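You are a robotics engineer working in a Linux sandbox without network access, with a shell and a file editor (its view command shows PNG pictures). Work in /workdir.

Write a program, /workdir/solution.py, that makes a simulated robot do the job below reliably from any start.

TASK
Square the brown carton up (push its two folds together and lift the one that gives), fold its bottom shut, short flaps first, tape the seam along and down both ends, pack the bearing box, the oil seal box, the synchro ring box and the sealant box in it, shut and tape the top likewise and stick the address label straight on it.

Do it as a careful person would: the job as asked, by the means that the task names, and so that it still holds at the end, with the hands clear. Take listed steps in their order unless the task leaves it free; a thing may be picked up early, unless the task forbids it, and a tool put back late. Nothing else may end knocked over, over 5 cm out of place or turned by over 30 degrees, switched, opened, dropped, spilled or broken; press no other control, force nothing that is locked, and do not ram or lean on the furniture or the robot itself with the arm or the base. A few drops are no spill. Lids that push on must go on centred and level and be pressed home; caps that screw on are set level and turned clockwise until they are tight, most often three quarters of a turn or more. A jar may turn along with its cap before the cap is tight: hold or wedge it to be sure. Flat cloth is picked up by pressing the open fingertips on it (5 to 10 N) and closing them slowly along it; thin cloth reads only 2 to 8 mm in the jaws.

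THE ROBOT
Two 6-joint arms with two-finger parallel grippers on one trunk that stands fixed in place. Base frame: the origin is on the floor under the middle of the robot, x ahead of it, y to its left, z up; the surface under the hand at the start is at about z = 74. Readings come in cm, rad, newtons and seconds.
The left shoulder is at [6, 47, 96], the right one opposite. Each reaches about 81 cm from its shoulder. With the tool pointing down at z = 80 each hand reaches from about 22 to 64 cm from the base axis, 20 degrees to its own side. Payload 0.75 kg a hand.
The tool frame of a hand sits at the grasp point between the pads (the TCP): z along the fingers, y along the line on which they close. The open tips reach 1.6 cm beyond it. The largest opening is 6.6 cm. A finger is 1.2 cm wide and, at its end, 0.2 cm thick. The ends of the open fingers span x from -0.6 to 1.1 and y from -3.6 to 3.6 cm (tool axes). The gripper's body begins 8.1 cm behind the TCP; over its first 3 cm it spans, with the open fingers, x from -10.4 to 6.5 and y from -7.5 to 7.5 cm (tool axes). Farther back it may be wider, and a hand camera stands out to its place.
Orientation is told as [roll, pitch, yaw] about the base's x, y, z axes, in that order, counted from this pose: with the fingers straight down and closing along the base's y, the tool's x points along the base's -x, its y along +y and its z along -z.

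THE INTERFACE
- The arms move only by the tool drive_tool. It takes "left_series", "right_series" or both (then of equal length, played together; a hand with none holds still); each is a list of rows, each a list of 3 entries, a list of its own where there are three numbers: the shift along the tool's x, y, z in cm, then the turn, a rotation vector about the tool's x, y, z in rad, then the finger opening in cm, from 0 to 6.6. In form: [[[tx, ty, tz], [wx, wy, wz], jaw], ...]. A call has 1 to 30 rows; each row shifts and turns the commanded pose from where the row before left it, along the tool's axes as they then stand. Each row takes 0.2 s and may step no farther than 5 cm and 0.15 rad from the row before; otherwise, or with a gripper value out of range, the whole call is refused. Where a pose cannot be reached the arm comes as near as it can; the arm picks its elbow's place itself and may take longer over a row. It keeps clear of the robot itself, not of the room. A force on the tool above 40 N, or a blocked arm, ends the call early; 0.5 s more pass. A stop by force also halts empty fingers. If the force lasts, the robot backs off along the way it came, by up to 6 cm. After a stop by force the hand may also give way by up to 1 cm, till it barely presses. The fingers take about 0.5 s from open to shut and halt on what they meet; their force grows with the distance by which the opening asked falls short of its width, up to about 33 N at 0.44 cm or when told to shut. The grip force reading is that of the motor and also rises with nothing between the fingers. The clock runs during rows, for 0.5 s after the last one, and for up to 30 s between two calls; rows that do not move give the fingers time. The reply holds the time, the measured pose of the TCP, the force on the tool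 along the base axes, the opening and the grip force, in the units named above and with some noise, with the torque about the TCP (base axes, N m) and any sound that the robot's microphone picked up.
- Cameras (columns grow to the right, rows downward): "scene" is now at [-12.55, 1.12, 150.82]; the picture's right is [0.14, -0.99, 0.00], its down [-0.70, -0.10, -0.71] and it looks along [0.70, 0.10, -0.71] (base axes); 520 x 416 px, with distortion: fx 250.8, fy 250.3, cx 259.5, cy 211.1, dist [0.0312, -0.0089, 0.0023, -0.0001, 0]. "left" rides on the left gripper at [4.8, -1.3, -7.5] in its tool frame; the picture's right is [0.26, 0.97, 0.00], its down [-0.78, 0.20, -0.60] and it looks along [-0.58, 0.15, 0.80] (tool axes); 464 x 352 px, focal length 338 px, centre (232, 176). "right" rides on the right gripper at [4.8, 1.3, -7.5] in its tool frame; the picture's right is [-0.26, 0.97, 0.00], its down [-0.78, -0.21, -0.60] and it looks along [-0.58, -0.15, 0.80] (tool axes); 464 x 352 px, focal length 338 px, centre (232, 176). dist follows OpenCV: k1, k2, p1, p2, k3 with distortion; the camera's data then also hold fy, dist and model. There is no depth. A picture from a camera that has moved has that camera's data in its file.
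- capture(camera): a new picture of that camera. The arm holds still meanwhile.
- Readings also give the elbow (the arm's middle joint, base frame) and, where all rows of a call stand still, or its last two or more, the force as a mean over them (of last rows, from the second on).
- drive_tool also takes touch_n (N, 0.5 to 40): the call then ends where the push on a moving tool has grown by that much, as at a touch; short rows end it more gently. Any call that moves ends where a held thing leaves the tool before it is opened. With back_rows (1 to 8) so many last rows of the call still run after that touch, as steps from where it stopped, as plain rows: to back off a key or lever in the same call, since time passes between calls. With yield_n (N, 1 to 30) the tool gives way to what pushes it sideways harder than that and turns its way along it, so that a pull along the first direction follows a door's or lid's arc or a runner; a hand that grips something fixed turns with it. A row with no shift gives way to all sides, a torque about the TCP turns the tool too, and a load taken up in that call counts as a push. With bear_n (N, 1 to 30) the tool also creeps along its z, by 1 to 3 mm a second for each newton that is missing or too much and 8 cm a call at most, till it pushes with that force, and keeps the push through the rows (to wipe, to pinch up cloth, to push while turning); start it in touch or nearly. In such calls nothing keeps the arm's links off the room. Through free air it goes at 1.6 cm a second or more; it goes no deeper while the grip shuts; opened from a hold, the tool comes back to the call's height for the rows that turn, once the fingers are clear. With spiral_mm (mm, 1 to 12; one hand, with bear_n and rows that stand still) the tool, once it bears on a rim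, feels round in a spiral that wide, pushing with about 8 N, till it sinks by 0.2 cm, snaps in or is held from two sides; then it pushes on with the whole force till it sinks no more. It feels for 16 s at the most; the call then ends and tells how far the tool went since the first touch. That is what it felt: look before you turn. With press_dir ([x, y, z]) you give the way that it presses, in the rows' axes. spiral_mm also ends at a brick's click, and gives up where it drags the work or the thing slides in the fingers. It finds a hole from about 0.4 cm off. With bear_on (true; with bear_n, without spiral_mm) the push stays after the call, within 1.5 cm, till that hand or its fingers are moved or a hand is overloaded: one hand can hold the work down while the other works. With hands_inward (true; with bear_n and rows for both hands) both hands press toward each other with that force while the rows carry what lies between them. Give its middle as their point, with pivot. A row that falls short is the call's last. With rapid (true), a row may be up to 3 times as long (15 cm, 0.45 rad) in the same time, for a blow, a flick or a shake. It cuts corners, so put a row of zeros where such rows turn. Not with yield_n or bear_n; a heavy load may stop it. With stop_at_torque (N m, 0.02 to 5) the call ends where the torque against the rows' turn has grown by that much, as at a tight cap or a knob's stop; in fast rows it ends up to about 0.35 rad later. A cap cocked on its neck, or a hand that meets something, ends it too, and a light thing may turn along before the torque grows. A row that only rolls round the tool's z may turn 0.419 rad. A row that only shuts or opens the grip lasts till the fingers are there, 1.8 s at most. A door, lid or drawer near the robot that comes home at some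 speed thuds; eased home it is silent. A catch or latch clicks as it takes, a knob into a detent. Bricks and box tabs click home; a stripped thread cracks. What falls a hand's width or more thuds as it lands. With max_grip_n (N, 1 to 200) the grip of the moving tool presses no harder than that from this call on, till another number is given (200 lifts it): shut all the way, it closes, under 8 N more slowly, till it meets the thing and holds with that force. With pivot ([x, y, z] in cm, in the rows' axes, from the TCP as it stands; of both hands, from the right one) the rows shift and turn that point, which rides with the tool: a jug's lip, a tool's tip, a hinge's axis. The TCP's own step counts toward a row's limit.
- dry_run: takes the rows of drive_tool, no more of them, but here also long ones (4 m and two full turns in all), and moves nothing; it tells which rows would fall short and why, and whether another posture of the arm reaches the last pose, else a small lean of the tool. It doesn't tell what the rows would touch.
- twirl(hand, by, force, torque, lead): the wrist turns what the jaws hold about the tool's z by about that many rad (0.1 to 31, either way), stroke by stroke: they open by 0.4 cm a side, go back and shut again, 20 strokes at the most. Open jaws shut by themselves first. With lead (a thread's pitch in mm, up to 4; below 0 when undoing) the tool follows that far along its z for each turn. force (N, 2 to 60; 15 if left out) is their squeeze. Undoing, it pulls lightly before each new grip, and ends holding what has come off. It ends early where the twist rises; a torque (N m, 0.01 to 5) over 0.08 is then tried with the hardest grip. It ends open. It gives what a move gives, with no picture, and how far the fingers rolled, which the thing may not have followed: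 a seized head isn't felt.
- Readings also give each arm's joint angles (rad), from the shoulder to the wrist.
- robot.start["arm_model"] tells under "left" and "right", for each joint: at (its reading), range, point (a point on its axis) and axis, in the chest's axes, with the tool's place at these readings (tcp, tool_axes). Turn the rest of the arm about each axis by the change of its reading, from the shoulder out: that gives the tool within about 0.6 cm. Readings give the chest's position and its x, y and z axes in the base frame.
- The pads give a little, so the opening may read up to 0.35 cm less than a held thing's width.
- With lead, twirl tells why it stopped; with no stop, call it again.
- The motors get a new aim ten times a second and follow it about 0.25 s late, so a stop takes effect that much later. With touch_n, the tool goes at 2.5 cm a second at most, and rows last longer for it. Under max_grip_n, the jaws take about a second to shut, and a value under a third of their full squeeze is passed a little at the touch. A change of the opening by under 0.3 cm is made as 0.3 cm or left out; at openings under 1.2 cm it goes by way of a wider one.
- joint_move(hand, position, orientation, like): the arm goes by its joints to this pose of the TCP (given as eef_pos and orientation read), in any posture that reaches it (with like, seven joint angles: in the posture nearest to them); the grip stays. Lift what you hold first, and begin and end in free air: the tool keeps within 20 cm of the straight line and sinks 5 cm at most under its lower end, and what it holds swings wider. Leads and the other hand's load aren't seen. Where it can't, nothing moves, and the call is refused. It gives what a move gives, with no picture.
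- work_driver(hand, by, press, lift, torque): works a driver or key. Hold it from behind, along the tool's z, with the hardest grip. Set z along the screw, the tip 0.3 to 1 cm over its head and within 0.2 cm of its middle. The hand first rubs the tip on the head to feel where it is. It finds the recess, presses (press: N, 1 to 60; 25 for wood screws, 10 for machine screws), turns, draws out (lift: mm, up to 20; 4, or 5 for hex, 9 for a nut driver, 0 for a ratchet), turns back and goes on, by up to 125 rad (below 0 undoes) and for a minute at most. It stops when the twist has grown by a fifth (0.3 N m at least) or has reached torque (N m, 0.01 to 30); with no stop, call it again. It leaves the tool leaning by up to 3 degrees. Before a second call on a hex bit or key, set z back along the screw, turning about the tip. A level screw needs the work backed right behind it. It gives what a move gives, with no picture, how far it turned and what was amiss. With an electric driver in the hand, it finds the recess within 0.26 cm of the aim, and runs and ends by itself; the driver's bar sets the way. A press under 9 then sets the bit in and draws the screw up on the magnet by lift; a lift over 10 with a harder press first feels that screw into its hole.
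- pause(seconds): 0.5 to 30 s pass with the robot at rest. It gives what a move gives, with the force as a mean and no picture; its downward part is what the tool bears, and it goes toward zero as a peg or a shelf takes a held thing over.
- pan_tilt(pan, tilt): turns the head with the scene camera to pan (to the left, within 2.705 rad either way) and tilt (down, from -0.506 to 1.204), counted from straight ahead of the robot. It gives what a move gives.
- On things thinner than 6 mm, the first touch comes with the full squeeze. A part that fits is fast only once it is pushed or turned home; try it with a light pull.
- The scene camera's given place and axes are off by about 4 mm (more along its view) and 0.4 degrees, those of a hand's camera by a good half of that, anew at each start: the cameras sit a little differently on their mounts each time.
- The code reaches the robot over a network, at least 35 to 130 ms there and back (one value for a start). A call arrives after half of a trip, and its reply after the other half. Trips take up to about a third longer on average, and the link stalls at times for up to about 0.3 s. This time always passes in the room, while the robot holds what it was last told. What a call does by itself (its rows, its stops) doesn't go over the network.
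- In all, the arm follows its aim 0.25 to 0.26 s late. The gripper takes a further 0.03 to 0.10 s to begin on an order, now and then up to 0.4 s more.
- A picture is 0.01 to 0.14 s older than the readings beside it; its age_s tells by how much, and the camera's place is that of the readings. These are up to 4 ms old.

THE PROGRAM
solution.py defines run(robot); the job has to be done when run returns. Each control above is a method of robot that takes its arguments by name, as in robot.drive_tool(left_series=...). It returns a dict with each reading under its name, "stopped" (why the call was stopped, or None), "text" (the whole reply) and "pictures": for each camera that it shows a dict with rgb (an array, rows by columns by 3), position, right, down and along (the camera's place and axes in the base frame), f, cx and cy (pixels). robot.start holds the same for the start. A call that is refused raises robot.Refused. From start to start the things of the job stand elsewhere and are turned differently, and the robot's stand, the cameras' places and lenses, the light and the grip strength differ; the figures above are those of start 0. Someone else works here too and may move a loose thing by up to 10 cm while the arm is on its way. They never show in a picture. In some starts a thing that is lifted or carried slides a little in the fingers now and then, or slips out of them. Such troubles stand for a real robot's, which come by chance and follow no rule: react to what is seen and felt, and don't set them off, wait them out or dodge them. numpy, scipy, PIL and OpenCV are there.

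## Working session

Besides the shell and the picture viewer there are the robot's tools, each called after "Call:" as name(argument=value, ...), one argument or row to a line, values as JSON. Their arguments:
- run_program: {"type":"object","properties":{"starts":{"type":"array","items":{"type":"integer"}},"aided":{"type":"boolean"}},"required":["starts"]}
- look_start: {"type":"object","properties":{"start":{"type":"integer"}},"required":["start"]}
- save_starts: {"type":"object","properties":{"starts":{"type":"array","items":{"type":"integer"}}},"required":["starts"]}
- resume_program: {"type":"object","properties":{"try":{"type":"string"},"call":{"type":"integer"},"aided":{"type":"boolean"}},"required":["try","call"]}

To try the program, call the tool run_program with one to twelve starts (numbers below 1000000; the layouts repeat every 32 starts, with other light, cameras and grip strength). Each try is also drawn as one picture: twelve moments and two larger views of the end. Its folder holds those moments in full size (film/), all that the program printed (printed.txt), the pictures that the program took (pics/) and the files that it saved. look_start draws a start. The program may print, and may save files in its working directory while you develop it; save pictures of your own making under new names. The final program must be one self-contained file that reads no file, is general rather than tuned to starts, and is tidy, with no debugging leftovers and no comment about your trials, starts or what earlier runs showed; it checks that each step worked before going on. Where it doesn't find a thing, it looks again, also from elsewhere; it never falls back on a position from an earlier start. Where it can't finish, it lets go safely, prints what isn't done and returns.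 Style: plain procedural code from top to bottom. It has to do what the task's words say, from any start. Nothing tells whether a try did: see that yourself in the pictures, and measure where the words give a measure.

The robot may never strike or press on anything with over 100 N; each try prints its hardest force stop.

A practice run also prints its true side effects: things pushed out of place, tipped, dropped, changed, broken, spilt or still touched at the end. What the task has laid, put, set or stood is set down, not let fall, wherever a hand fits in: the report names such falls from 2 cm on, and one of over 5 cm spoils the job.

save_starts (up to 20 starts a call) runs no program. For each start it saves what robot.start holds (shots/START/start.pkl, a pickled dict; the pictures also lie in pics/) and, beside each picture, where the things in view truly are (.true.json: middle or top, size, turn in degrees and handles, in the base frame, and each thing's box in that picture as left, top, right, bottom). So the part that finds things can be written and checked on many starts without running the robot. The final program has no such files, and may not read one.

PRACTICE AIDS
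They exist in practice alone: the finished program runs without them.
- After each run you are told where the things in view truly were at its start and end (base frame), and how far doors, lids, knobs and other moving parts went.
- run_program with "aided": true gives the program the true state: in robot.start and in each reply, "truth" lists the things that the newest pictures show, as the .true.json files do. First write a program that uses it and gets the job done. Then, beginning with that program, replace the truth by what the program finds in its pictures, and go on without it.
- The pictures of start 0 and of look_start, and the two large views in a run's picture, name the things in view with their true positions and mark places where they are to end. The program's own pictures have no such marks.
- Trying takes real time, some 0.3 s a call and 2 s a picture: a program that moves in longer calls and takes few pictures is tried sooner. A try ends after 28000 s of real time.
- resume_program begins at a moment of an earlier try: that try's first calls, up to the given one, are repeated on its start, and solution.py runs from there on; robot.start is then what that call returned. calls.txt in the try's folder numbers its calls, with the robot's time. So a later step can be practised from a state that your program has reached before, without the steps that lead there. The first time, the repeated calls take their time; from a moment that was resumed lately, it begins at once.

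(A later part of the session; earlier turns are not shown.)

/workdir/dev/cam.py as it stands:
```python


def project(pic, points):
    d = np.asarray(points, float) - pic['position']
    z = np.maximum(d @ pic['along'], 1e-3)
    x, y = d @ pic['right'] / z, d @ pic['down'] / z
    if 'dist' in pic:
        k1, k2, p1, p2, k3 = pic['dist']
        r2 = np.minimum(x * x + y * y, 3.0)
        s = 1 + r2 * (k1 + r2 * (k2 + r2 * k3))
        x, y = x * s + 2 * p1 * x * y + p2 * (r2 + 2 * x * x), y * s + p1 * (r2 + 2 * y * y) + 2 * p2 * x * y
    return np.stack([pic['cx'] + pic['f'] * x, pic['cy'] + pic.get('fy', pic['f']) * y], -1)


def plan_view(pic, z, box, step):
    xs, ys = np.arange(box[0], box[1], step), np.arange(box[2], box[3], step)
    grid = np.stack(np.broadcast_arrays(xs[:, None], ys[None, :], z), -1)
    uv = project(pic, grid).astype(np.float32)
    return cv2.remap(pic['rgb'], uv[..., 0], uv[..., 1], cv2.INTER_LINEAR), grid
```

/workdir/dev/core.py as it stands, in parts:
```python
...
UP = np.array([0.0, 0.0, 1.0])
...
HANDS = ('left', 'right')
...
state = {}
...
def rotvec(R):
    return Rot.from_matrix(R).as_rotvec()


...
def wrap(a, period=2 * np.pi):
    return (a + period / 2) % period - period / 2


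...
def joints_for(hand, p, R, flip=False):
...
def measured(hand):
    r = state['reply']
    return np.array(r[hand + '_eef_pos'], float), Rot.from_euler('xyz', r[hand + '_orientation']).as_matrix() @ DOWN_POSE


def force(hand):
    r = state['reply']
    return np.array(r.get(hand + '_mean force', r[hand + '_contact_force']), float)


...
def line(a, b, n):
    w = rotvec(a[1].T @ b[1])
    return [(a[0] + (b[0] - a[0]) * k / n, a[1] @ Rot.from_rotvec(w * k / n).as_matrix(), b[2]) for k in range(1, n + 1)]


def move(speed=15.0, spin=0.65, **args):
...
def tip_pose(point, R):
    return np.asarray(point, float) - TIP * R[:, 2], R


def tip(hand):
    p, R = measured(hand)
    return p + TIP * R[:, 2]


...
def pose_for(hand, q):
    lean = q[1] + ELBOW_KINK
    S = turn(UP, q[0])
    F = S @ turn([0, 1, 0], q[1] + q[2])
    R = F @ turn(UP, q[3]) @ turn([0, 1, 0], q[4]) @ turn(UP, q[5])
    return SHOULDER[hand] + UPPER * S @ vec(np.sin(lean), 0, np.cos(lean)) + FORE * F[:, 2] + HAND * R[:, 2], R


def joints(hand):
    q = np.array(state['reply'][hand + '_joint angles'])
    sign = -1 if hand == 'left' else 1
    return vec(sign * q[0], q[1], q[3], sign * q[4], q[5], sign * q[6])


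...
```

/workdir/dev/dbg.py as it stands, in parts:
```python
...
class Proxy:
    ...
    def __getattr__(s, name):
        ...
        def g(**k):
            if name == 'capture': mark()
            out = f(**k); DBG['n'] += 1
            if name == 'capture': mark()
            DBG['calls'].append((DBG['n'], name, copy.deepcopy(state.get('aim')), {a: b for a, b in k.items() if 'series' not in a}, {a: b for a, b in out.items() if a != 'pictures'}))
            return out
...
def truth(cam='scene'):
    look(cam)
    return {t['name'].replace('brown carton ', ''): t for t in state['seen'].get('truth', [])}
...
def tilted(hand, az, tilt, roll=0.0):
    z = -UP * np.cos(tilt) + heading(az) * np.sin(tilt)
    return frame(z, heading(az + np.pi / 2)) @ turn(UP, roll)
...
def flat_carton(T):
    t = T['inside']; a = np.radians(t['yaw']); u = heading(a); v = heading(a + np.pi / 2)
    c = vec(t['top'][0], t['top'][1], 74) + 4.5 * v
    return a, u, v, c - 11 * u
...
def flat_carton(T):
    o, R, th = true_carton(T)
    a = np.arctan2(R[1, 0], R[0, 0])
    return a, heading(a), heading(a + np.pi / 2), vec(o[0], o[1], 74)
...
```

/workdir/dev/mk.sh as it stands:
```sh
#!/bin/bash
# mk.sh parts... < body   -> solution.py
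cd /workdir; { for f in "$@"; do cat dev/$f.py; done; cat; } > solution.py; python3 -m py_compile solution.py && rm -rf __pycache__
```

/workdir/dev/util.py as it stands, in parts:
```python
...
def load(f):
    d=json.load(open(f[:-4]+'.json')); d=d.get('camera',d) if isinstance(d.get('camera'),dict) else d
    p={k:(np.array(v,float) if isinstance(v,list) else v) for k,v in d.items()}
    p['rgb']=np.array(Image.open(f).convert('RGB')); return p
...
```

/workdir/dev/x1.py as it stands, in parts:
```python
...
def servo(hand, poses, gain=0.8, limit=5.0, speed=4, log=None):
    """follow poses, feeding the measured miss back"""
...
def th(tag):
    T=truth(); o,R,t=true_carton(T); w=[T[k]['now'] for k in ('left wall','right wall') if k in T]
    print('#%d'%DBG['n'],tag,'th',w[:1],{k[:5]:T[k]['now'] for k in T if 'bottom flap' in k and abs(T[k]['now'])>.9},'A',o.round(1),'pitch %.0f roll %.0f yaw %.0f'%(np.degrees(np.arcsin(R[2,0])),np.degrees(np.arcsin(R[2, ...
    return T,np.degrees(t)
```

Call:
run_program(
  starts=[15],
  aided=true,
)

```text
start 15: the program ran to its end; ended at 18 s after 21 calls; force stops 0; side effects: sp carton back is still touched; picture: runs/054_start15/film.png
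truly, at the start (base frame, cm): brown carton middle [42.5, -2.5, 74.2], turned -90.0 degrees; bearing box middle [33.5, 17.7, 76.0], turned -86.0 degrees; brown carton inside top [38.0, -2.5, 81.8], turned -90.0 degrees; oil seal box middle [33.8, 27.3, 75.9], turned -95.0 degrees; synchro ring box middle [47.5, 17.7, 76.4], turned -93.0 degrees; sealant box middle [47.0, 27.3, 76.3], turned 2.0 degrees; address label middle [63.4, 18.0, 81.5], turned -90.0 degrees; order board middle [42.0, 22.5, 74.4], turned -90.0 degrees; brown carton left bottom flap middle [34.0, 1.0, 74.8], turned to 0.0 degrees (shut 90.0, open 0.0); brown carton front bottom flap middle [33.6, -2.5, 74.2], turned to 0.0 degrees (shut 90.0, open 0.0); brown carton back bottom flap middle [33.6, -17.5, 75.1], turned to 0.0 degrees (shut 90.0, open 0.0); brown carton left wall middle [42.5, 1.0, 74.8], turned to 2.0 degrees (shut 90.0, open 0.0); brown carton back wall middle [42.5, -17.5, 75.1], turned to 178.0 degrees (shut 90.0, open 0.0); brown carton left top flap middle [51.0, 1.0, 74.8], turned to 0.0 degrees (shut 90.0, open 0.0); label feeder middle [66.0, 18.0, 77.7], turned -90.0 degrees; brown carton front top flap middle [51.4, -2.5, 74.2], turned to 0.0 degrees (shut 90.0, open 0.0)
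truly, at the end (base frame, cm): brown carton middle [42.5, -2.6, 74.2], turned -90.0 degrees; bearing box middle [33.5, 17.7, 76.0], turned -86.0 degrees; brown carton inside top [38.1, -2.6, 81.8], turned -90.0 degrees; oil seal box middle [33.8, 27.3, 75.9], turned -95.0 degrees; synchro ring box middle [47.5, 17.7, 76.4], turned -93.0 degrees; sealant box middle [47.0, 27.3, 76.3], turned 2.0 degrees; address label middle [63.4, 18.0, 81.5], turned -90.0 degrees; brown carton back bottom flap middle [33.7, -17.6, 75.1], turned to 0.0 degrees (shut 90.0, open 0.0); brown carton back wall middle [42.5, -17.6, 75.1], turned to 178.0 degrees (shut 90.0, open 0.0); brown carton back top flap middle [51.4, -17.6, 75.1], turned to 0.0 degrees (shut 90.0, open 0.0); brown carton left wall middle [42.5, 0.9, 74.8], turned to 2.0 degrees (shut 90.0, open 0.0); brown carton front bottom flap middle [33.6, -2.6, 74.2], turned to 0.0 degrees (shut 90.0, open 0.0); brown carton left bottom flap middle [34.0, 0.9, 74.8], turned to 0.0 degrees (shut 90.0, open 0.0); brown carton left top flap middle [51.0, 0.9, 74.8], turned to 0.0 degrees (shut 90.0, open 0.0); red tape gun middle [45.0, -40.0, 76.9], turned 0.0 degrees; carton leaflet middle [74.0, -18.0, 87.3], turned -90.0 degrees
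truly, parts that move: brown carton left bottom flap turns from 90 (shut) to 0 (open) degrees: 0 at the start, 0 to 0 on the way, 0 at the end; brown carton front bottom flap turns from 90 (shut) to 0 (open) degrees: 0 at the start, 0 to 0 on the way, 0 at the end; brown carton back bottom flap turns from 90 (shut) to 0 (open) degrees: 0 at the start, 0 to 0 on the way, 0 at the end; brown carton left wall turns from 90 (shut) to 0 (open) degrees: 2 at the start, 2 to 2 on the way, 2 at the end; brown carton back wall turns from 90 (shut) to 0 (open) degrees: 178 at the start, 178 to 178 on the way, 178 at the end; brown carton left top flap turns from 90 (shut) to 0 (open) degrees: 0 at the start, 0 to 0 on the way, 0 at the end; brown carton front top flap turns from 90 (shut) to 0 (open) degrees: 0 at the start, 0 to 0 on the way, 0 at the end; brown carton back top flap turns from 90 (shut) to 0 (open) degrees: 0 at the start, 0 to 0 on the way, 0 at the end
OUT OF REACH ['left hand out of reach, approached as far as the arm can: row 15 (row 15: joint 2 at its end (1 is at the shoulder); short by 2.8 cm and 0.087 rad)']
#4 down th [2.0] {} A [42.5  8.5 74.4] pitch 0 roll 0 yaw -90 L [ 41.6 -12.5  75.1] [-2.  3.  6.] R [ 30.8 -19.   77.1] [1. 3. 3.] 5.0 
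#6 touch th [2.0] {} A [42.5  8.5 74.4] pitch 0 roll 0 yaw -90 L [ 41.6 -12.6  75.1] [-2.  5.  6.] R [ 32.1 -19.6  76.7] [-4. -5.  3.] 5.0 
#8 pre th [2.0] {} A [42.5  8.4 74.4] pitch 0 roll 0 yaw -90 L [ 41.6 -12.6  75. ] [-2.  4.  7.] R [ 32.9 -19.6  76.8] [-4. -5.  3.] 5.0 
#10 a10 th [2.0] {} A [42.5  8.4 74.4] pitch 0 roll 0 yaw -90 L [ 41.6 -12.6  75. ] [-3.  5.  6.] R [ 32.8 -19.9  77.5] [-1. -2. -7.] 5.0 
#12 a20 th [2.0] {} A [42.5  8.4 74.4] pitch 0 roll 0 yaw -90 L [ 41.6 -12.6  75. ] [-3.  4.  6.] R [ 33.7 -19.5  79.2] [ 5.  5. -5.] 5.0 
#14 a30 th [2.0] {} A [42.5  8.4 74.4] pitch 0 roll 0 yaw -90 L [ 41.6 -12.6  75. ] [-2.  4.  7.] R [ 34.1 -19.6  80.4] [ 4.  6. -5.] 5.0 
#16 a38 th [2.0] {} A [42.5  8.4 74.4] pitch 0 roll 0 yaw -90 L [ 41.6 -12.6  75. ] [-2.  4.  8.] R [ 34.8 -19.3  81.8] [1. 1. 3.] 5.0 
#18 a38 th [2.0] {} A [42.5  8.4 74.4] pitch 0 roll 0 yaw -90 L [ 41.6 -12.6  75. ] [-1.  4.  6.] R [ 35.6 -20.   80.7] [-4. -5.  4.] 5.0 
#21 pinch th [2.0] {} A [42.5  8.4 74.4] pitch 0 roll 0 yaw -90 L [ 41.6 -12.6  75.1] [-2.  3.  6.] R [ 34.3 -19.3  79.3] [1. 1. 3.] 0.0
```

```bash
cd /workdir
cat > dev/fitk.py <<'EOF'
import sys,pickle,glob
exec(open('/workdir/dev/core.py').read())
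np.set_printoptions(precision=2,suppress=True,linewidth=160)
def jac(hand,q):
    p,R=pose_for(hand,q); J=np.zeros((6,6))
    for i in range(6):
        d=q.copy(); d[i]+=1e-5; p1,R1=pose_for(hand,d)
        J[:3,i]=(p1-p)/1e-5; J[3:,i]=rotvec(R1@R.T)/1e-5
    return J
E,Tq,tags=[],[],[]
for r in list(range(28,41))+[53]:
    try: D=pickle.load(open(glob.glob('/workdir/runs/%03d_*/log.pkl'%r)[0],'rb'))
    except Exception as e: continue
    for n,name,aim,opt,rep in D.get('calls',[]):
        if name!='drive_tool' or rep['stopped'] or opt or 'out of reach' in rep['text']: continue
        state['reply']=rep
        for h in HANDS:
            q=joints(h); fl=q[4]<0
            qa=joints_for(h,*aim[h],fl)[:6]; qm=joints_for(h,*measured(h),fl)[:6]
            if abs(q[4])<.3 or np.abs(wrap(qa-qm)).max()>.25: continue
            W=np.r_[rep[h+'_contact_force'],100*np.array(rep[h+'_moment'])]
            E.append(wrap(qm-qa)); Tq.append(jac(h,qm).T@W); tags.append((r,n,h))
E,Tq=np.array(E),np.array(Tq); print(len(E))
for i in range(6):
    k=(E[:,i]@Tq[:,i])/(E[:,i]@E[:,i]); res=Tq[:,i]-k*E[:,i]
    print(i,'k %.0f Ncm/rad'%k,'tq std %.0f'%Tq[:,i].std(),'res %.0f'%res.std(),'med %.0f'%np.median(abs(res)),'pct |tq|',np.percentile(abs(Tq[:,i]),[25,50,75,95]).round())
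EOF
python3 dev/fitk.py
```

```text
224
0 k 5172 Ncm/rad tq std 92 res 72 med 33 pct |tq| [ 11.  36.  91. 208.]
1 k 13711 Ncm/rad tq std 366 res 247 med 192 pct |tq| [ 41. 154. 336. 889.]
2 k 12250 Ncm/rad tq std 252 res 175 med 105 pct |tq| [ 90. 163. 288. 475.]
3 k 2157 Ncm/rad tq std 63 res 58 med 29 pct |tq| [ 12.  29.  57. 129.]
4 k 6498 Ncm/rad tq std 139 res 134 med 81 pct |tq| [ 25.  60. 182. 260.]
5 k 533 Ncm/rad tq std 9 res 7 med 4 pct |tq| [ 1.  3.  7. 16.]
```

```bash
cd /workdir; cat >> dev/fitk.py <<'EOF'
im=np.full((600,1200,3),255,np.uint8)
for i in range(6):
    x0,y0=200+400*(i%3),150+300*(i//3); sx=180/np.abs(E[:,i]).max(); sy=140/np.abs(Tq[:,i]).max()
    cv2.line(im,(x0-190,y0),(x0+190,y0),(200,)*3); cv2.line(im,(x0,y0-140),(x0,y0+140),(200,)*3)
    cv2.putText(im,'j%d e%.3f t%.0f'%(i,180/sx,140/sy),(x0-190,y0-125),0,.5,(0,0,0))
    for e,t,g in zip(E[:,i],Tq[:,i],tags): cv2.circle(im,(int(x0+sx*e),int(y0-sy*t)),2,(255,0,0) if g[2]=='left' else (0,0,255),-1)
cv2.imwrite('/workdir/pics/a.png',im)
EOF
python3 dev/fitk.py >/dev/null
```

```text
(no output)
```

View /workdir/pics/a.png

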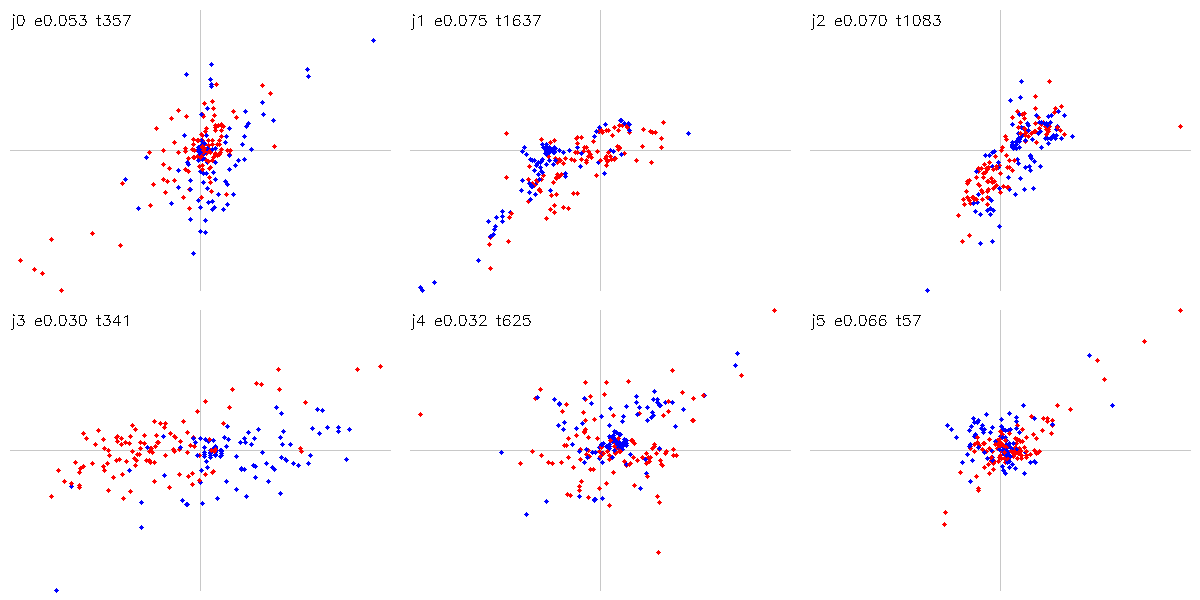

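```bash
cd /workdir; dev/mk.sh core dbg x1 <<'EOF'
def main(robot):
    T=truth(); a,u,v,A=flat_carton(T); C=A+37*u
    RL=tilted('left',a,0.5,np.pi/2); RR=tilted('right',a+np.pi,0.25)
    L=lambda s,z: tip_pose(A+s*u+z*UP,RL); Rr=lambda s,z: tip_pose(C-s*u+z*UP,RR)
    move(left=L(-2,6)+(0,),right=Rr(-2,6)+(0,)); move(left=L(-2,1.5),right=Rr(-2,1.5),speed=8)
    for z in (1,.7,.4,.1,-.2,-.5):
        move(left=L(-2,z),right=Rr(-2,z),speed=4); print(z,tip('left'),force('left').round(),tip('right'),force('right').round())
    for zc in (0.9,1.1,0.7,1.3):
        T=truth(); a,u,v,A=flat_carton(T); C=A+37*u; state['off']={}
        servo('right',[Rr(-1.2,zc+.5),Rr(-1.0,zc),Rr(-.8,zc),Rr(-.7,zc)]); o=state['off']['right'][0]
        RO=lambda s,z:(Rr(s,z)[0]+o,RR)
        move(left=L(0,-.1),right=RO(0.3,zc),speed=3); th('touch %.1f'%zc)
        move(left=L(1,0),right=RO(2,zc+.3),speed=3); th('sq')
        move(left=L(1.5,0.2),right=RO(3,zc+3),speed=3); _,t=th('lift')
        if t<5: move(left=L(2,0.4),right=RO(4,zc+3.5),speed=3); _,t=th('more')
        if t>5: break
        move(left=L(.5,0),right=RO(.5,zc),speed=3); move(left=L(-2,0),right=RO(-2,zc),speed=3)
EOF
```

```text
(no output)
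```

Call:
run_program(
  starts=[15],
  aided=true,
)

```text
start 15: the program ran to its end; ended at 66 s after 69 calls; force stops 0; side effects: sp rings is still touched; picture: runs/055_start15/film.png
truly, at the start (base frame, cm): brown carton middle [42.5, -2.5, 74.2], turned -90.0 degrees; bearing box middle [33.5, 17.7, 76.0], turned -86.0 degrees; brown carton inside top [38.0, -2.5, 81.8], turned -90.0 degrees; oil seal box middle [33.8, 27.3, 75.9], turned -95.0 degrees; synchro ring box middle [47.5, 17.7, 76.4], turned -93.0 degrees; sealant box middle [47.0, 27.3, 76.3], turned 2.0 degrees; address label middle [63.4, 18.0, 81.5], turned -90.0 degrees; order board middle [42.0, 22.5, 74.4], turned -90.0 degrees; brown carton left bottom flap middle [34.0, 1.0, 74.8], turned to 0.0 degrees (shut 90.0, open 0.0); brown carton front bottom flap middle [33.6, -2.5, 74.2], turned to 0.0 degrees (shut 90.0, open 0.0); brown carton back bottom flap middle [33.6, -17.5, 75.1], turned to 0.0 degrees (shut 90.0, open 0.0); brown carton left wall middle [42.5, 1.0, 74.8], turned to 2.0 degrees (shut 90.0, open 0.0); brown carton back wall middle [42.5, -17.5, 75.1], turned to 178.0 degrees (shut 90.0, open 0.0); brown carton left top flap middle [51.0, 1.0, 74.8], turned to 0.0 degrees (shut 90.0, open 0.0); label feeder middle [66.0, 18.0, 77.7], turned -90.0 degrees; brown carton front top flap middle [51.4, -2.5, 74.2], turned to 0.0 degrees (shut 90.0, open 0.0)
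truly, at the end (base frame, cm): brown carton middle [42.3, 1.5, 74.2], turned -90.0 degrees; bearing box middle [33.5, 17.7, 76.0], turned -86.0 degrees; brown carton inside top [37.9, 1.5, 81.8], turned -90.0 degrees; oil seal box middle [33.8, 27.3, 75.9], turned -95.0 degrees; synchro ring box middle [48.2, 21.0, 76.4], turned -100.0 degrees; sealant box middle [47.0, 27.3, 76.3], turned 2.0 degrees; address label middle [63.4, 18.0, 81.5], turned -90.0 degrees; order board middle [42.0, 22.5, 74.4], turned -90.0 degrees; brown carton right wall middle [42.4, -17.0, 74.4], turned to 2.0 degrees (shut 90.0, open 0.0); brown carton left wall middle [42.3, 5.0, 74.8], turned to 2.0 degrees (shut 90.0, open 0.0); brown carton right bottom flap middle [33.9, -17.0, 74.4], turned to -0.0 degrees (shut 90.0, open 0.0); brown carton left top flap middle [50.8, 5.0, 74.8], turned to 0.0 degrees (shut 90.0, open 0.0); brown carton back wall middle [42.4, -13.5, 75.1], turned to 178.0 degrees (shut 90.0, open 0.0); red tape gun middle [45.0, -40.0, 76.9], turned 0.0 degrees; brown carton left bottom flap middle [33.9, 5.0, 74.8], turned to 0.0 degrees (shut 90.0, open 0.0); brown carton back top flap middle [51.2, -13.5, 75.1], turned to 0.0 degrees (shut 90.0, open 0.0)
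truly, parts that move: brown carton left bottom flap turns from 90 (shut) to 0 (open) degrees: 0 at the start, 0 to 0 on the way, 0 at the end; brown carton front bottom flap turns from 90 (shut) to 0 (open) degrees: 0 at the start, 0 to 0 on the way, 0 at the end; brown carton back bottom flap turns from 90 (shut) to 0 (open) degrees: 0 at the start, 0 to 0 on the way, 0 at the end; brown carton left wall turns from 90 (shut) to 0 (open) degrees: 2 at the start, 2 to 2 on the way, 2 at the end; brown carton back wall turns from 90 (shut) to 0 (open) degrees: 178 at the start, 178 to 178 on the way, 178 at the end; brown carton left top flap turns from 90 (shut) to 0 (open) degrees: 0 at the start, 0 to 0 on the way, 0 at the end; brown carton front top flap turns from 90 (shut) to 0 (open) degrees: 0 at the start, 0 to 0 on the way, 0 at the end; brown carton back top flap turns from 90 (shut) to 0 (open) degrees: 0 at the start, 0 to 0 on the way, 0 at the end
4 [42.3  11.68 75.84] [-2.  2.  2.] [ 42.11 -29.05  75.82] [ 2. -1.  4.]
0.1 [42.23 11.71 75.49] [-4.  2.  3.] [ 42.12 -29.04  75.54] [1. 1. 4.]
-0.2 [42.25 11.67 75.26] [-2.  3.  4.] [ 42.1  -29.05  75.19] [2. 0. 3.]
-0.5 [42.26 11.65 74.95] [-3.  2.  5.] [ 42.03 -29.06  74.9 ] [ 1. -1.  4.]
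#16 touch 0.9 th [2.0] {} A [42.5  8.7 74.4] pitch 0 roll 0 yaw -90 L [41.7  9.6 75.2] [-7.  5.  3.] R [ 42.7 -28.6  75. ] [-8. -3.  2.] 0.0 
#18 sq th [2.0] {} A [42.4 10.  74.5] pitch -0 roll 0 yaw -90 L [41.6  8.8 75.3] [-6.  5.  3.] R [ 42.9 -26.8  75.2] [-8. -4.  2.] 0.0 
#20 lift th [2.0] {} A [42.6 10.1 74.4] pitch 0 roll 0 yaw -90 L [41.5  8.3 75.4] [-6.  5.  2.] R [ 42.4 -25.9  76.7] [-0. -1. -5.] 0.0 
#22 more th [2.0] {} A [42.6 10.1 74.4] pitch 0 roll 0 yaw -90 L [41.4  7.7 75.6] [-6.  5.  2.] R [ 42.6 -24.9  77.2] [-2.  0. -5.] 0.0 
#31 touch 1.1 th [2.0] {} A [42.7 10.2 74.5] pitch -0 roll 0 yaw -90 L [41.9 11.5 74.5] [-3.  2. -2.] R [ 42.5 -26.8  75.1] [-6. -4.  4.] 0.0 
#33 sq th [2.0] {} A [42.4 10.8 74.4] pitch 0 roll 0 yaw -90 L [42.  10.4 75. ] [-5.  4.  1.] R [ 42.8 -25.1  75.4] [-8. -4.  3.] 0.0 
#35 lift th [2.0] {} A [42.4 10.8 74.4] pitch 0 roll 0 yaw -90 L [41.8  9.9 75.1] [-4.  3.  1.] R [ 42.3 -24.3  77. ] [-1. -1. -6.] 0.0 
#37 more th [2.0] {} A [42.4 10.8 74.4] pitch 0 roll 0 yaw -90 L [41.8  9.4 75.4] [-5.  4.  1.] R [ 42.4 -23.2  77.5] [-1. -2. -5.] 0.0 
#46 touch 0.7 th [2.0] {} A [42.4 11.1 74.4] pitch 0 roll 0 yaw -90 L [42.  12.  74.7] [ 0.  1. -0.] R [ 42.7 -26.2  74.7] [-7. -4.  3.] 0.0 
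#48 sq th [2.0] {} A [42.3 12.5 74.4] pitch 0 roll 0 yaw -90 L [41.7 11.1 75. ] [-4.  4.  2.] R [ 43.1 -24.7  75. ] [-8. -6.  2.] 0.0 
#50 lift th [2.0] {} A [42.3 12.5 74.4] pitch 0 roll 0 yaw -90 L [41.7 10.6 75.2] [-5.  3.  1.] R [ 42.5 -23.6  76.4] [-1. -1. -7.] 0.0 
#52 more th [2.0] {} A [42.3 12.5 74.4] pitch 0 roll 0 yaw -90 L [41.7 10.2 75.3] [-4.  3.  1.] R [ 42.5 -22.6  77. ] [-1. -0. -6.] 0.0 
#61 touch 1.3 th [2.0] {} A [42.3 12.5 74.4] pitch 0 roll 0 yaw -90 L [42.3 13.6 74.6] [-0. -1. -2.] R [ 42.6 -24.3  75.3] [-6. -3.  2.] 0.0 
#63 sq th [2.0] {} A [42.3 12.5 74.4] pitch 0 roll 0 yaw -90 L [41.9 12.8 74.8] [-3.  3. -0.] R [ 42.8 -22.8  75.6] [-8. -5.  3.] 0.0 
#65 lift th [2.0] {} A [42.3 12.5 74.4] pitch 0 roll 0 yaw -90 L [41.8 12.5 74.9] [-3.  2. -1.] R [ 42.4 -22.1  77.1] [-1. -1. -6.] 0.0 
#67 more th [2.0] {} A [42.3 12.5 74.4] pitch 0 roll 0 yaw -90 L [41.9 12.  75.1] [-3.  2. -2.] R [ 42.5 -21.   77.7] [-2. -0. -6.] 0.0
```

```bash
cd /workdir; dev/mk.sh core dbg x1 <<'EOF'
def main(robot):
    T=truth(); a,u,v,A=flat_carton(T); C=A+37*u
    RL=tilted('left',a,0.35); RR=tilted('right',a+np.pi,0.25)
    L=lambda s,z: tip_pose(A+s*u+z*UP,RL); Rr=lambda s,z: tip_pose(C-s*u+z*UP,RR)
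    move(left=L(-2,6)+(0,),right=Rr(-2,6)+(0,))
    for z in (-.2,-.6,-1,-1.4):
        move(left=L(-2,z),right=Rr(-2,z),speed=4); print(z,tip('left'),force('left').round(),tip('right'),force('right').round())
    for zc in (0.9,1.1,0.7):
        T=truth(); a,u,v,A=flat_carton(T); C=A+37*u; state['off']={}
        servo('right',[Rr(-1.2,zc+.5),Rr(-1.0,zc),Rr(-.8,zc),Rr(-.7,zc)]); o=state['off']['right'][0]
        RO=lambda s,z:(Rr(s,z)[0]+o,RR)
        move(left=L(0,-.6),right=RO(0.3,zc),speed=3); th('touch %.1f'%zc)
        move(left=L(1,-.3),right=RO(2,zc+.3),speed=3); th('sq')
        move(left=L(1.3,0),right=RO(3,zc+3),speed=3); _,t=th('lift')
        if t<5: move(left=L(1.8,0.3),right=RO(4,zc+3.5),speed=3); _,t=th('more')
        if t<5: move(left=L(2.3,0.6),right=RO(5,zc+4),speed=3); _,t=th('more')
        if t>5: break
        move(left=L(.5,0),right=RO(.5,zc),speed=3); move(left=L(-2,-.5),right=RO(-2,zc),speed=3)
EOF
```

```text
(no output)
```

Call:
run_program(
  starts=[15],
  aided=true,
)

```text
start 15: the program ran to its end; ended at 47 s after 53 calls; force stops 0; side effects: sp carton is still touched; sp carton right is still touched; sp carton back is still touched; sp carton left is still touched; picture: runs/056_start15/film.png
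truly, at the start (base frame, cm): brown carton middle [42.5, -2.5, 74.2], turned -90.0 degrees; bearing box middle [33.5, 17.7, 76.0], turned -86.0 degrees; brown carton inside top [38.0, -2.5, 81.8], turned -90.0 degrees; oil seal box middle [33.8, 27.3, 75.9], turned -95.0 degrees; synchro ring box middle [47.5, 17.7, 76.4], turned -93.0 degrees; sealant box middle [47.0, 27.3, 76.3], turned 2.0 degrees; address label middle [63.4, 18.0, 81.5], turned -90.0 degrees; order board middle [42.0, 22.5, 74.4], turned -90.0 degrees; brown carton left bottom flap middle [34.0, 1.0, 74.8], turned to 0.0 degrees (shut 90.0, open 0.0); brown carton front bottom flap middle [33.6, -2.5, 74.2], turned to 0.0 degrees (shut 90.0, open 0.0); brown carton back bottom flap middle [33.6, -17.5, 75.1], turned to 0.0 degrees (shut 90.0, open 0.0); brown carton left wall middle [42.5, 1.0, 74.8], turned to 2.0 degrees (shut 90.0, open 0.0); brown carton back wall middle [42.5, -17.5, 75.1], turned to 178.0 degrees (shut 90.0, open 0.0); brown carton left top flap middle [51.0, 1.0, 74.8], turned to 0.0 degrees (shut 90.0, open 0.0); label feeder middle [66.0, 18.0, 77.7], turned -90.0 degrees; brown carton front top flap middle [51.4, -2.5, 74.2], turned to 0.0 degrees (shut 90.0, open 0.0)
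truly, at the end (base frame, cm): brown carton middle [43.2, -3.5, 74.2], turned -94.0 degrees; bearing box middle [33.5, 17.7, 76.0], turned -86.0 degrees; brown carton inside top [38.8, -3.2, 81.9], turned -94.0 degrees; oil seal box middle [33.8, 27.3, 75.9], turned -95.0 degrees; synchro ring box middle [47.5, 17.7, 76.4], turned -93.0 degrees; sealant box middle [47.0, 27.3, 76.3], turned 2.0 degrees; address label middle [63.4, 18.0, 81.5], turned -90.0 degrees; brown carton left wall middle [43.5, 0.1, 75.9], turned to 10.0 degrees (shut 90.0, open 0.0); brown carton right wall middle [42.1, -21.9, 75.5], turned to 10.0 degrees (shut 90.0, open 0.0); red tape gun middle [45.0, -40.0, 76.9], turned 0.0 degrees; brown carton left top flap middle [52.0, -0.4, 75.9], turned to 0.0 degrees (shut 90.0, open 0.0); brown carton right top flap middle [50.5, -22.4, 75.5], turned to -0.0 degrees (shut 90.0, open 0.0); brown carton back wall middle [42.3, -18.2, 77.2], turned to 170.0 degrees (shut 90.0, open 0.0); brown carton left bottom flap middle [35.0, 0.7, 75.9], turned to 0.0 degrees (shut 90.0, open 0.0); brown carton right bottom flap middle [33.6, -21.3, 75.5], turned to -0.0 degrees (shut 90.0, open 0.0); brown carton back top flap middle [51.2, -18.8, 77.2], turned to 0.0 degrees (shut 90.0, open 0.0)
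truly, parts that move: brown carton left bottom flap turns from 90 (shut) to 0 (open) degrees: 0 at the start, 0 to 0 on the way, 0 at the end; brown carton front bottom flap turns from 90 (shut) to 0 (open) degrees: 0 at the start, 0 to 0 on the way, 0 at the end; brown carton back bottom flap turns from 90 (shut) to 0 (open) degrees: 0 at the start, 0 to 0 on the way, 0 at the end; brown carton left wall turns from 90 (shut) to 0 (open) degrees: 2 at the start, 2 to 10 on the way, 10 at the end; brown carton back wall turns from 90 (shut) to 0 (open) degrees: 178 at the start, 170 to 178 on the way, 170 at the end; brown carton left top flap turns from 90 (shut) to 0 (open) degrees: 0 at the start, 0 to 0 on the way, 0 at the end; brown carton front top flap turns from 90 (shut) to 0 (open) degrees: 0 at the start, 0 to 0 on the way, 0 at the end; brown carton back top flap turns from 90 (shut) to 0 (open) degrees: 0 at the start, 0 to 0 on the way, 0 at the end
-0.2 [42.64 10.46 74.14] [-1.  1.  3.] [ 42.59 -30.09  74.26] [0. 0. 3.]
-0.6 [42.64 10.46 73.85] [-3.  3.  6.] [ 42.62 -30.1   74.14] [-4. -3. 15.]
-1 [42.67 10.45 73.83] [-8.  7. 14.] [ 42.64 -30.11  74.11] [-9. -5. 24.]
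-1.4 [42.69 10.49 73.81] [-10.  11.  21.] [ 42.67 -30.12  74.08] [-16.  -8.  33.]
#13 touch 0.9 th [2.0] {} A [42.5  8.5 74.4] pitch 0 roll 0 yaw -90 L [43.3  9.6 73.8] [-9. 13. 14.] R [ 43.  -28.1  75.7] [-7. -3.  0.] 0.0 
#15 sq th [2.0] {} A [42.4  7.9 74.4] pitch 0 roll 0 yaw -90 L [42.7  7.9 73.8] [-7.  5.  3.] R [ 43.1 -26.5  76. ] [-8. -3.  2.] 0.0 
#17 lift th [2.0] {} A [42.7  7.5 74.4] pitch 0 roll 0 yaw -91 L [42.7  7.5 74. ] [-6.  6.  2.] R [ 42.7 -25.7  77.5] [-1. -1. -7.] 0.0 
#19 more th [2.0] {} A [42.7  7.5 74.4] pitch 0 roll 0 yaw -91 L [42.5  6.8 74.5] [-6.  7.  2.] R [ 42.7 -24.6  78.1] [-0.  0. -6.] 0.0 
#21 more th [2.0] {} A [42.7  7.5 74.4] pitch 0 roll 0 yaw -91 L [42.6  6.3 74.7] [-6.  7.  3.] R [ 42.7 -23.7  78.6] [-0. -1. -6.] 0.0 
#30 touch 1.1 th [2.0] {} A [42.7  7.5 74.4] pitch 0 roll 0 yaw -91 L [43.2  8.1 73.8] [-7.  8.  5.] R [ 42.4 -29.3  75.6] [-6. -2. -0.] 0.0 
#32 sq th [2.0] {} A [42.5  6.6 74.4] pitch 0 roll 0 yaw -90 L [42.7  6.6 73.9] [-8.  6.  2.] R [ 42.6 -27.5  76.2] [-8. -3.  2.] 0.0 
#34 lift th [2.0] {} A [42.6  6.5 74.4] pitch 0 roll 0 yaw -91 L [42.8  6.5 74.1] [-7.  6.  2.] R [ 42.2 -26.7  77.7] [-1. -1. -6.] 0.0 
#36 more th [2.0] {} A [42.6  6.5 74.4] pitch 0 roll 0 yaw -91 L [42.7  5.9 74.5] [-6.  7.  2.] R [ 42.2 -25.8  78.3] [-0.  0. -7.] 0.0 
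#38 more th [2.0] {} A [42.6  6.5 74.4] pitch 0 roll 0 yaw -91 L [42.7  5.3 74.8] [-8.  6.  2.] R [ 42.2 -24.7  78.8] [-2.  0. -6.] 0.0 
#47 touch 0.7 th [2.0] {} A [42.6  7.  74.4] pitch 0 roll 0 yaw -91 L [43.2  7.2 73.8] [-9. 11. 11.] R [ 41.9 -30.4  74.5] [-6. -3.  3.] 0.0 
#49 sq th [2.0] {} A [43.1  7.  74.5] pitch -0 roll 0 yaw -92 L [43.8  6.8 73.8] [-9. 14.  7.] R [ 42.5 -30.3  74.7] [ -8. -11.   2.] 0.0 
#51 lift th [3.9] {} A [43.4  7.2 74.4] pitch 2 roll 1 yaw -93 L [44.1  7.  73.8] [-8. 16.  6.] R [ 42.3 -30.   76.3] [ -1. -11.  -7.] 0.0 
#53 more th [10.0] {} A [43.9  7.5 74.5] pitch -0 roll -0 yaw -94 L [44.6  7.3 73.8] [-9. 18.  2.] R [ 42.4 -29.5  76.7] [ -2. -13.  -6.] 0.0
```

```bash
cd /workdir
cat > dev/layouts.py <<'EOF'
import json,glob,numpy as np
def things(s):
    T={}
    for f in glob.glob('/workdir/shots/%d/pics/*.true.json'%s):
        for t in json.load(open(f))['things']: T[t['name'].replace('brown carton ','')]=t
    return T
def rect(c,yaw,sx,sy):
    a=np.radians(yaw); u=np.array([np.cos(a),np.sin(a)]); v=np.array([-u[1],u[0]])
    return np.array([c[:2]+i*sx/2*u+j*sy/2*v for i,j in ((-1,-1),(1,-1),(1,1),(-1,1))])
if __name__=='__main__':
  import cv2
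  im=np.full((4*330,8*240,3),255,np.uint8)
  for s in range(32):
    T=things(s); ox,oy=(s%8)*240,(s//8)*330
    P=lambda p:np.int32(np.c_[ox+110-p[:,1]*1.8,oy+240-p[:,0]*2.6*1.8/2.6*1.0])
    c=T['brown carton']; a=np.radians(c['yaw']); u=np.array([np.cos(a),np.sin(a)]); A=np.array(c['centre'][:2])-11*u
    b=T.get('order board'); g=T.get('red tape gun')
    print(s,'A',A.round(),'yaw',c['yaw'],'dL %.0f'%np.hypot(*(A-[6,47])),'C',(A+37*u).round(),'board',b and (b['centre'][:2],b['yaw']),'gun',g and (g['centre'][:2],g['yaw']),'lab',T.get('address label',{}).get('centre',[0,0])[:2])
EOF
python3 dev/layouts.py
```

```text
Traceback (most recent call last):
  File "/workdir/dev/layouts.py", line 16, in <module>
    c=T['brown carton']; a=np.radians(c['yaw']); u=np.array([np.cos(a),np.sin(a)]); A=np.array(c['centre'][:2])-11*u
      ~^^^^^^^^^^^^^^^^
KeyError: 'brown carton'
```

```bash
cd /workdir; python3 - <<'EOF'
import re
s=open('dev/layouts.py').read()
s=s[:s.index("if __name__")]
s+='''
def flatpose(T):
    off={'brown carton':(11,0),'left wall':(7.5,0),'right wall':(29.5,0),'back wall':(26,0),'front bottom flap':(11,-8.85),'back bottom flap':(26,-8.85),'left bottom flap':(7.5,-8.5),'right bottom flap':(29.5,-8.5),'front top flap':(11,8.85),'back top flap':(26,8.85),'left top flap':(7.5,8.5),'right top flap':(29.5,8.5)}
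    m=np.array([off[k] for k in off if k in T]); w=np.array([T[k]['centre'][:2] for k in off if k in T])
    z=np.vdot((m-m.mean(0))@[1,1j],(w-w.mean(0))@[1,1j]); a=np.angle(z); A=w.mean(0)@[1,1j]-np.exp(1j*a)*(m.mean(0)@[1,1j])
    return np.array([A.real,A.imag]),a
if __name__=='__main__':
  for s in range(32):
    T=things(s); A,a=flatpose(T); u=np.array([np.cos(a),np.sin(a)])
    b=T.get('order board'); g=T.get('red tape gun')
    print(s,'A',A.round(),'yaw %.0f'%np.degrees(a),'dL %.0f'%np.hypot(*(A-[6,47])),'C',(A+37*u).round(),'B',b and (np.round(b['centre'][:2]),b['yaw']),'G',g and (np.round(g['centre'][:2]),g['yaw']),'lab',np.round(T.get('address label',{}).get('centre',[0,0])[:2]))
'''
open('dev/layouts.py','w').write(s)
EOF
python3 dev/layouts.py | sed 's/array//g; s/  */ /g; s/\.\([] ,]\)/\1/g'
```

```text
0 A [40 5] yaw -66 dL 54 C [ 55 -29] B (([43, 27]), 19.0) G None lab [65 17]
1 A [39 4] yaw -75 dL 55 C [ 49 -32] B (([39, 28]), -9.0) G None lab [58 22]
2 A [46 1] yaw -92 dL 62 C [ 45 -36] B (([43, 20]), 169.0) G None lab [67 13]
3 A [33 -0] yaw -68 dL 54 C [ 47 -34] B (([42, 22]), 66.0) G None lab [64 17]
4 A [37 -1] yaw -65 dL 57 C [ 53 -35] B (([44, 25]), 21.0) G None lab [64 9]
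5 A [43 -2] yaw -105 dL 61 C [ 33 -38] B (([44, 21]), 152.0) G None lab [64 8]
6 A [ 42 -15] yaw -78 dL 72 C [ 50 -51] B None G None lab [ 63 -11]
7 A [33 5] yaw -91 dL 50 C [ 33 -32] B (([40, 23]), 175.0) G None lab [59 9]
8 A [45 6] yaw -99 dL 57 C [ 40 -31] B (([51, 22]), -89.0) G None lab [70 18]
9 A [ 42 -16] yaw -90 dL 73 C [ 42 -54] B (([38, 4]), 178.0) G None lab [63 -7]
10 A [42 2] yaw -72 dL 57 C [ 53 -33] B (([42, 22]), -45.0) G None lab [64 13]
11 A [41 12] yaw -100 dL 50 C [ 35 -25] B (([40, 25]), 87.0) G None lab [62 16]
12 A [49 -4] yaw -98 dL 67 C [ 44 -41] B (([40, 15]), -88.0) G (([ 44, -50]), -9.0) lab [62 11]
13 A [40 2] yaw -83 dL 56 C [ 44 -35] B (([39, 23]), 12.0) G None lab [59 12]
14 A [33 -3] yaw -60 dL 57 C [ 52 -35] B (([41, 20]), -87.0) G (([ 42, -45]), -3.0) lab [61 17]
15 A [43 8] yaw -90 dL 53 C [ 42 -29] B (([42, 22]), -90.0) G None lab [63 18]
16 A [40 3] yaw -89 dL 55 C [ 41 -33] B (([42, 16]), -93.0) G None lab [66 9]
17 A [41 1] yaw -81 dL 58 C [ 47 -35] B (([45, 22]), 157.0) G None lab [65 10]
18 A [41 -8] yaw -94 dL 65 C [ 38 -45] B (([41, 12]), 159.0) G None lab [63 5]
19 A [40 -2] yaw -102 dL 60 C [ 32 -39] B (([41, 15]), -8.0) G None lab [59 8]
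20 A [46 -2] yaw -113 dL 63 C [ 32 -36] B (([41, 17]), -91.0) G None lab [61 12]
21 A [48 -2] yaw -108 dL 64 C [ 37 -37] B (([44, 20]), 94.0) G None lab [63 11]
22 A [48 4] yaw -99 dL 60 C [ 42 -33] B (([43, 17]), -91.0) G None lab [63 12]
23 A [ 43 -19] yaw -104 dL 75 C [ 34 -55] B (([42, 3]), 114.0) G None lab [ 65 -10]
24 A [40 1] yaw -86 dL 57 C [ 43 -36] B (([38, 23]), -17.0) G None lab [59 8]
25 A [44 2] yaw -102 dL 59 C [ 36 -34] B (([42, 17]), -89.0) G None lab [63 13]
26 A [ 36 -16] yaw -85 dL 70 C [ 39 -53] B (([39, 8]), -90.0) G None lab [60 -7]
27 A [32 -5] yaw -54 dL 58 C [ 54 -35] B (([42, 14]), -103.0) G None lab [62 13]
28 A [ 36 -20] yaw -65 dL 73 C [ 52 -53] B (([41, 5]), 130.0) G (([ 43, -63]), -1.0) lab [ 65 -12]
29 A [43 2] yaw -85 dL 58 C [ 46 -35] B (([43, 23]), -62.0) G None lab [65 9]
30 A [45 2] yaw -93 dL 59 C [ 43 -35] B (([45, 21]), 31.0) G None lab [69 17]
31 A [49 3] yaw -101 dL 61 C [ 42 -33] B (([41, 19]), 83.0) G None lab [61 17]
```

```bash
cd /workdir; cat > dev/plans.py <<'EOF'
import pickle,sys,numpy as np,cv2
exec(open('/workdir/dev/cam.py').read())
ims=[]
for s in map(int,sys.argv[1:]):
    st=pickle.load(open('/workdir/shots/%d/start.pkl'%s,'rb'))
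    im,_=plan_view(st['pictures']['scene'],74.5,(15,80,-72,48),0.33)
    im=np.ascontiguousarray(im[::-1,::-1,::-1]); cv2.putText(im,str(s),(3,15),0,.6,(255,0,255),2)
    cv2.circle(im,(int((48-47)/.33),int((80-6)/.33)),int(72/.33),(0,255,0),1); ims.append(im)
while len(ims)%4: ims.append(ims[0]*0)
cv2.imwrite('/workdir/pics/a.png',np.vstack([np.hstack(ims[i:i+4]) for i in range(0,len(ims),4)]))
EOF
python3 dev/plans.py 0 3 5 6 9 10 12 14 18 20 23 26 27 28 7 30; python3 - <<'EOF'
import sys; sys.path.insert(0,'/workdir/dev')
from layouts import *
for s in (0,3,5,9,10,12,23,28): 
    T=things(s); print(s,T['order board']['size'],T['order board']['yaw'],[(k[:4],T[k]['centre'][:2],T[k]['yaw']) for k in T if k.endswith(' box')])
EOF
```

```text
0 [20.0, 26.0, 0.9] 19.0 [('bear', [50.3, 20.5], 23.0), ('oil ', [41.1, 17.6], 14.0), ('sync', [45.7, 33.7], 16.0), ('seal', [36.8, 30.1], 111.0)]
3 [20.0, 26.0, 0.9] 66.0 [('bear', [52.1, 23.1], 70.0), ('oil ', [48.0, 14.4], 61.0), ('sync', [39.3, 28.7], 63.0), ('seal', [35.9, 19.7], 158.0)]
5 [20.0, 26.0, 0.9] 152.0 [('bear', [43.5, 31.0], 156.0), ('oil ', [51.8, 26.1], 147.0), ('sync', [36.9, 18.6], 149.0), ('seal', [45.5, 14.5], -116.0)]
9 [20.0, 26.0, 0.9] 178.0 [('bear', [33.2, 12.7], -178.0), ('oil ', [42.8, 12.0], 173.0), ('sync', [32.6, -1.3], 175.0), ('seal', [42.2, -1.2], -90.0)]
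10 [20.0, 26.0, 0.9] -45.0 [('bear', [39.0, 12.7], -41.0), ('oil ', [32.4, 19.8], -50.0), ('sync', [48.9, 22.6], -48.0), ('seal', [41.8, 29.1], 47.0)]
12 [20.0, 26.0, 0.9] -88.0 [('bear', [32.1, 9.9], -84.0), ('oil ', [32.1, 19.5], -93.0), ('sync', [46.1, 10.3], -91.0), ('seal', [45.3, 19.9], 4.0)]
23 [20.0, 26.0, 0.9] 114.0 [('bear', [47.6, 11.2], 118.0), ('oil ', [51.3, 2.3], 109.0), ('sync', [34.8, 5.5], 111.0), ('seal', [39.2, -3.0], -154.0)]
28 [20.0, 26.0, 0.9] 130.0 [('bear', [44.3, 13.8], 134.0), ('oil ', [50.2, 6.3], 125.0), ('sync', [33.6, 4.8], 127.0), ('seal', [40.2, -2.3], -138.0)]
```

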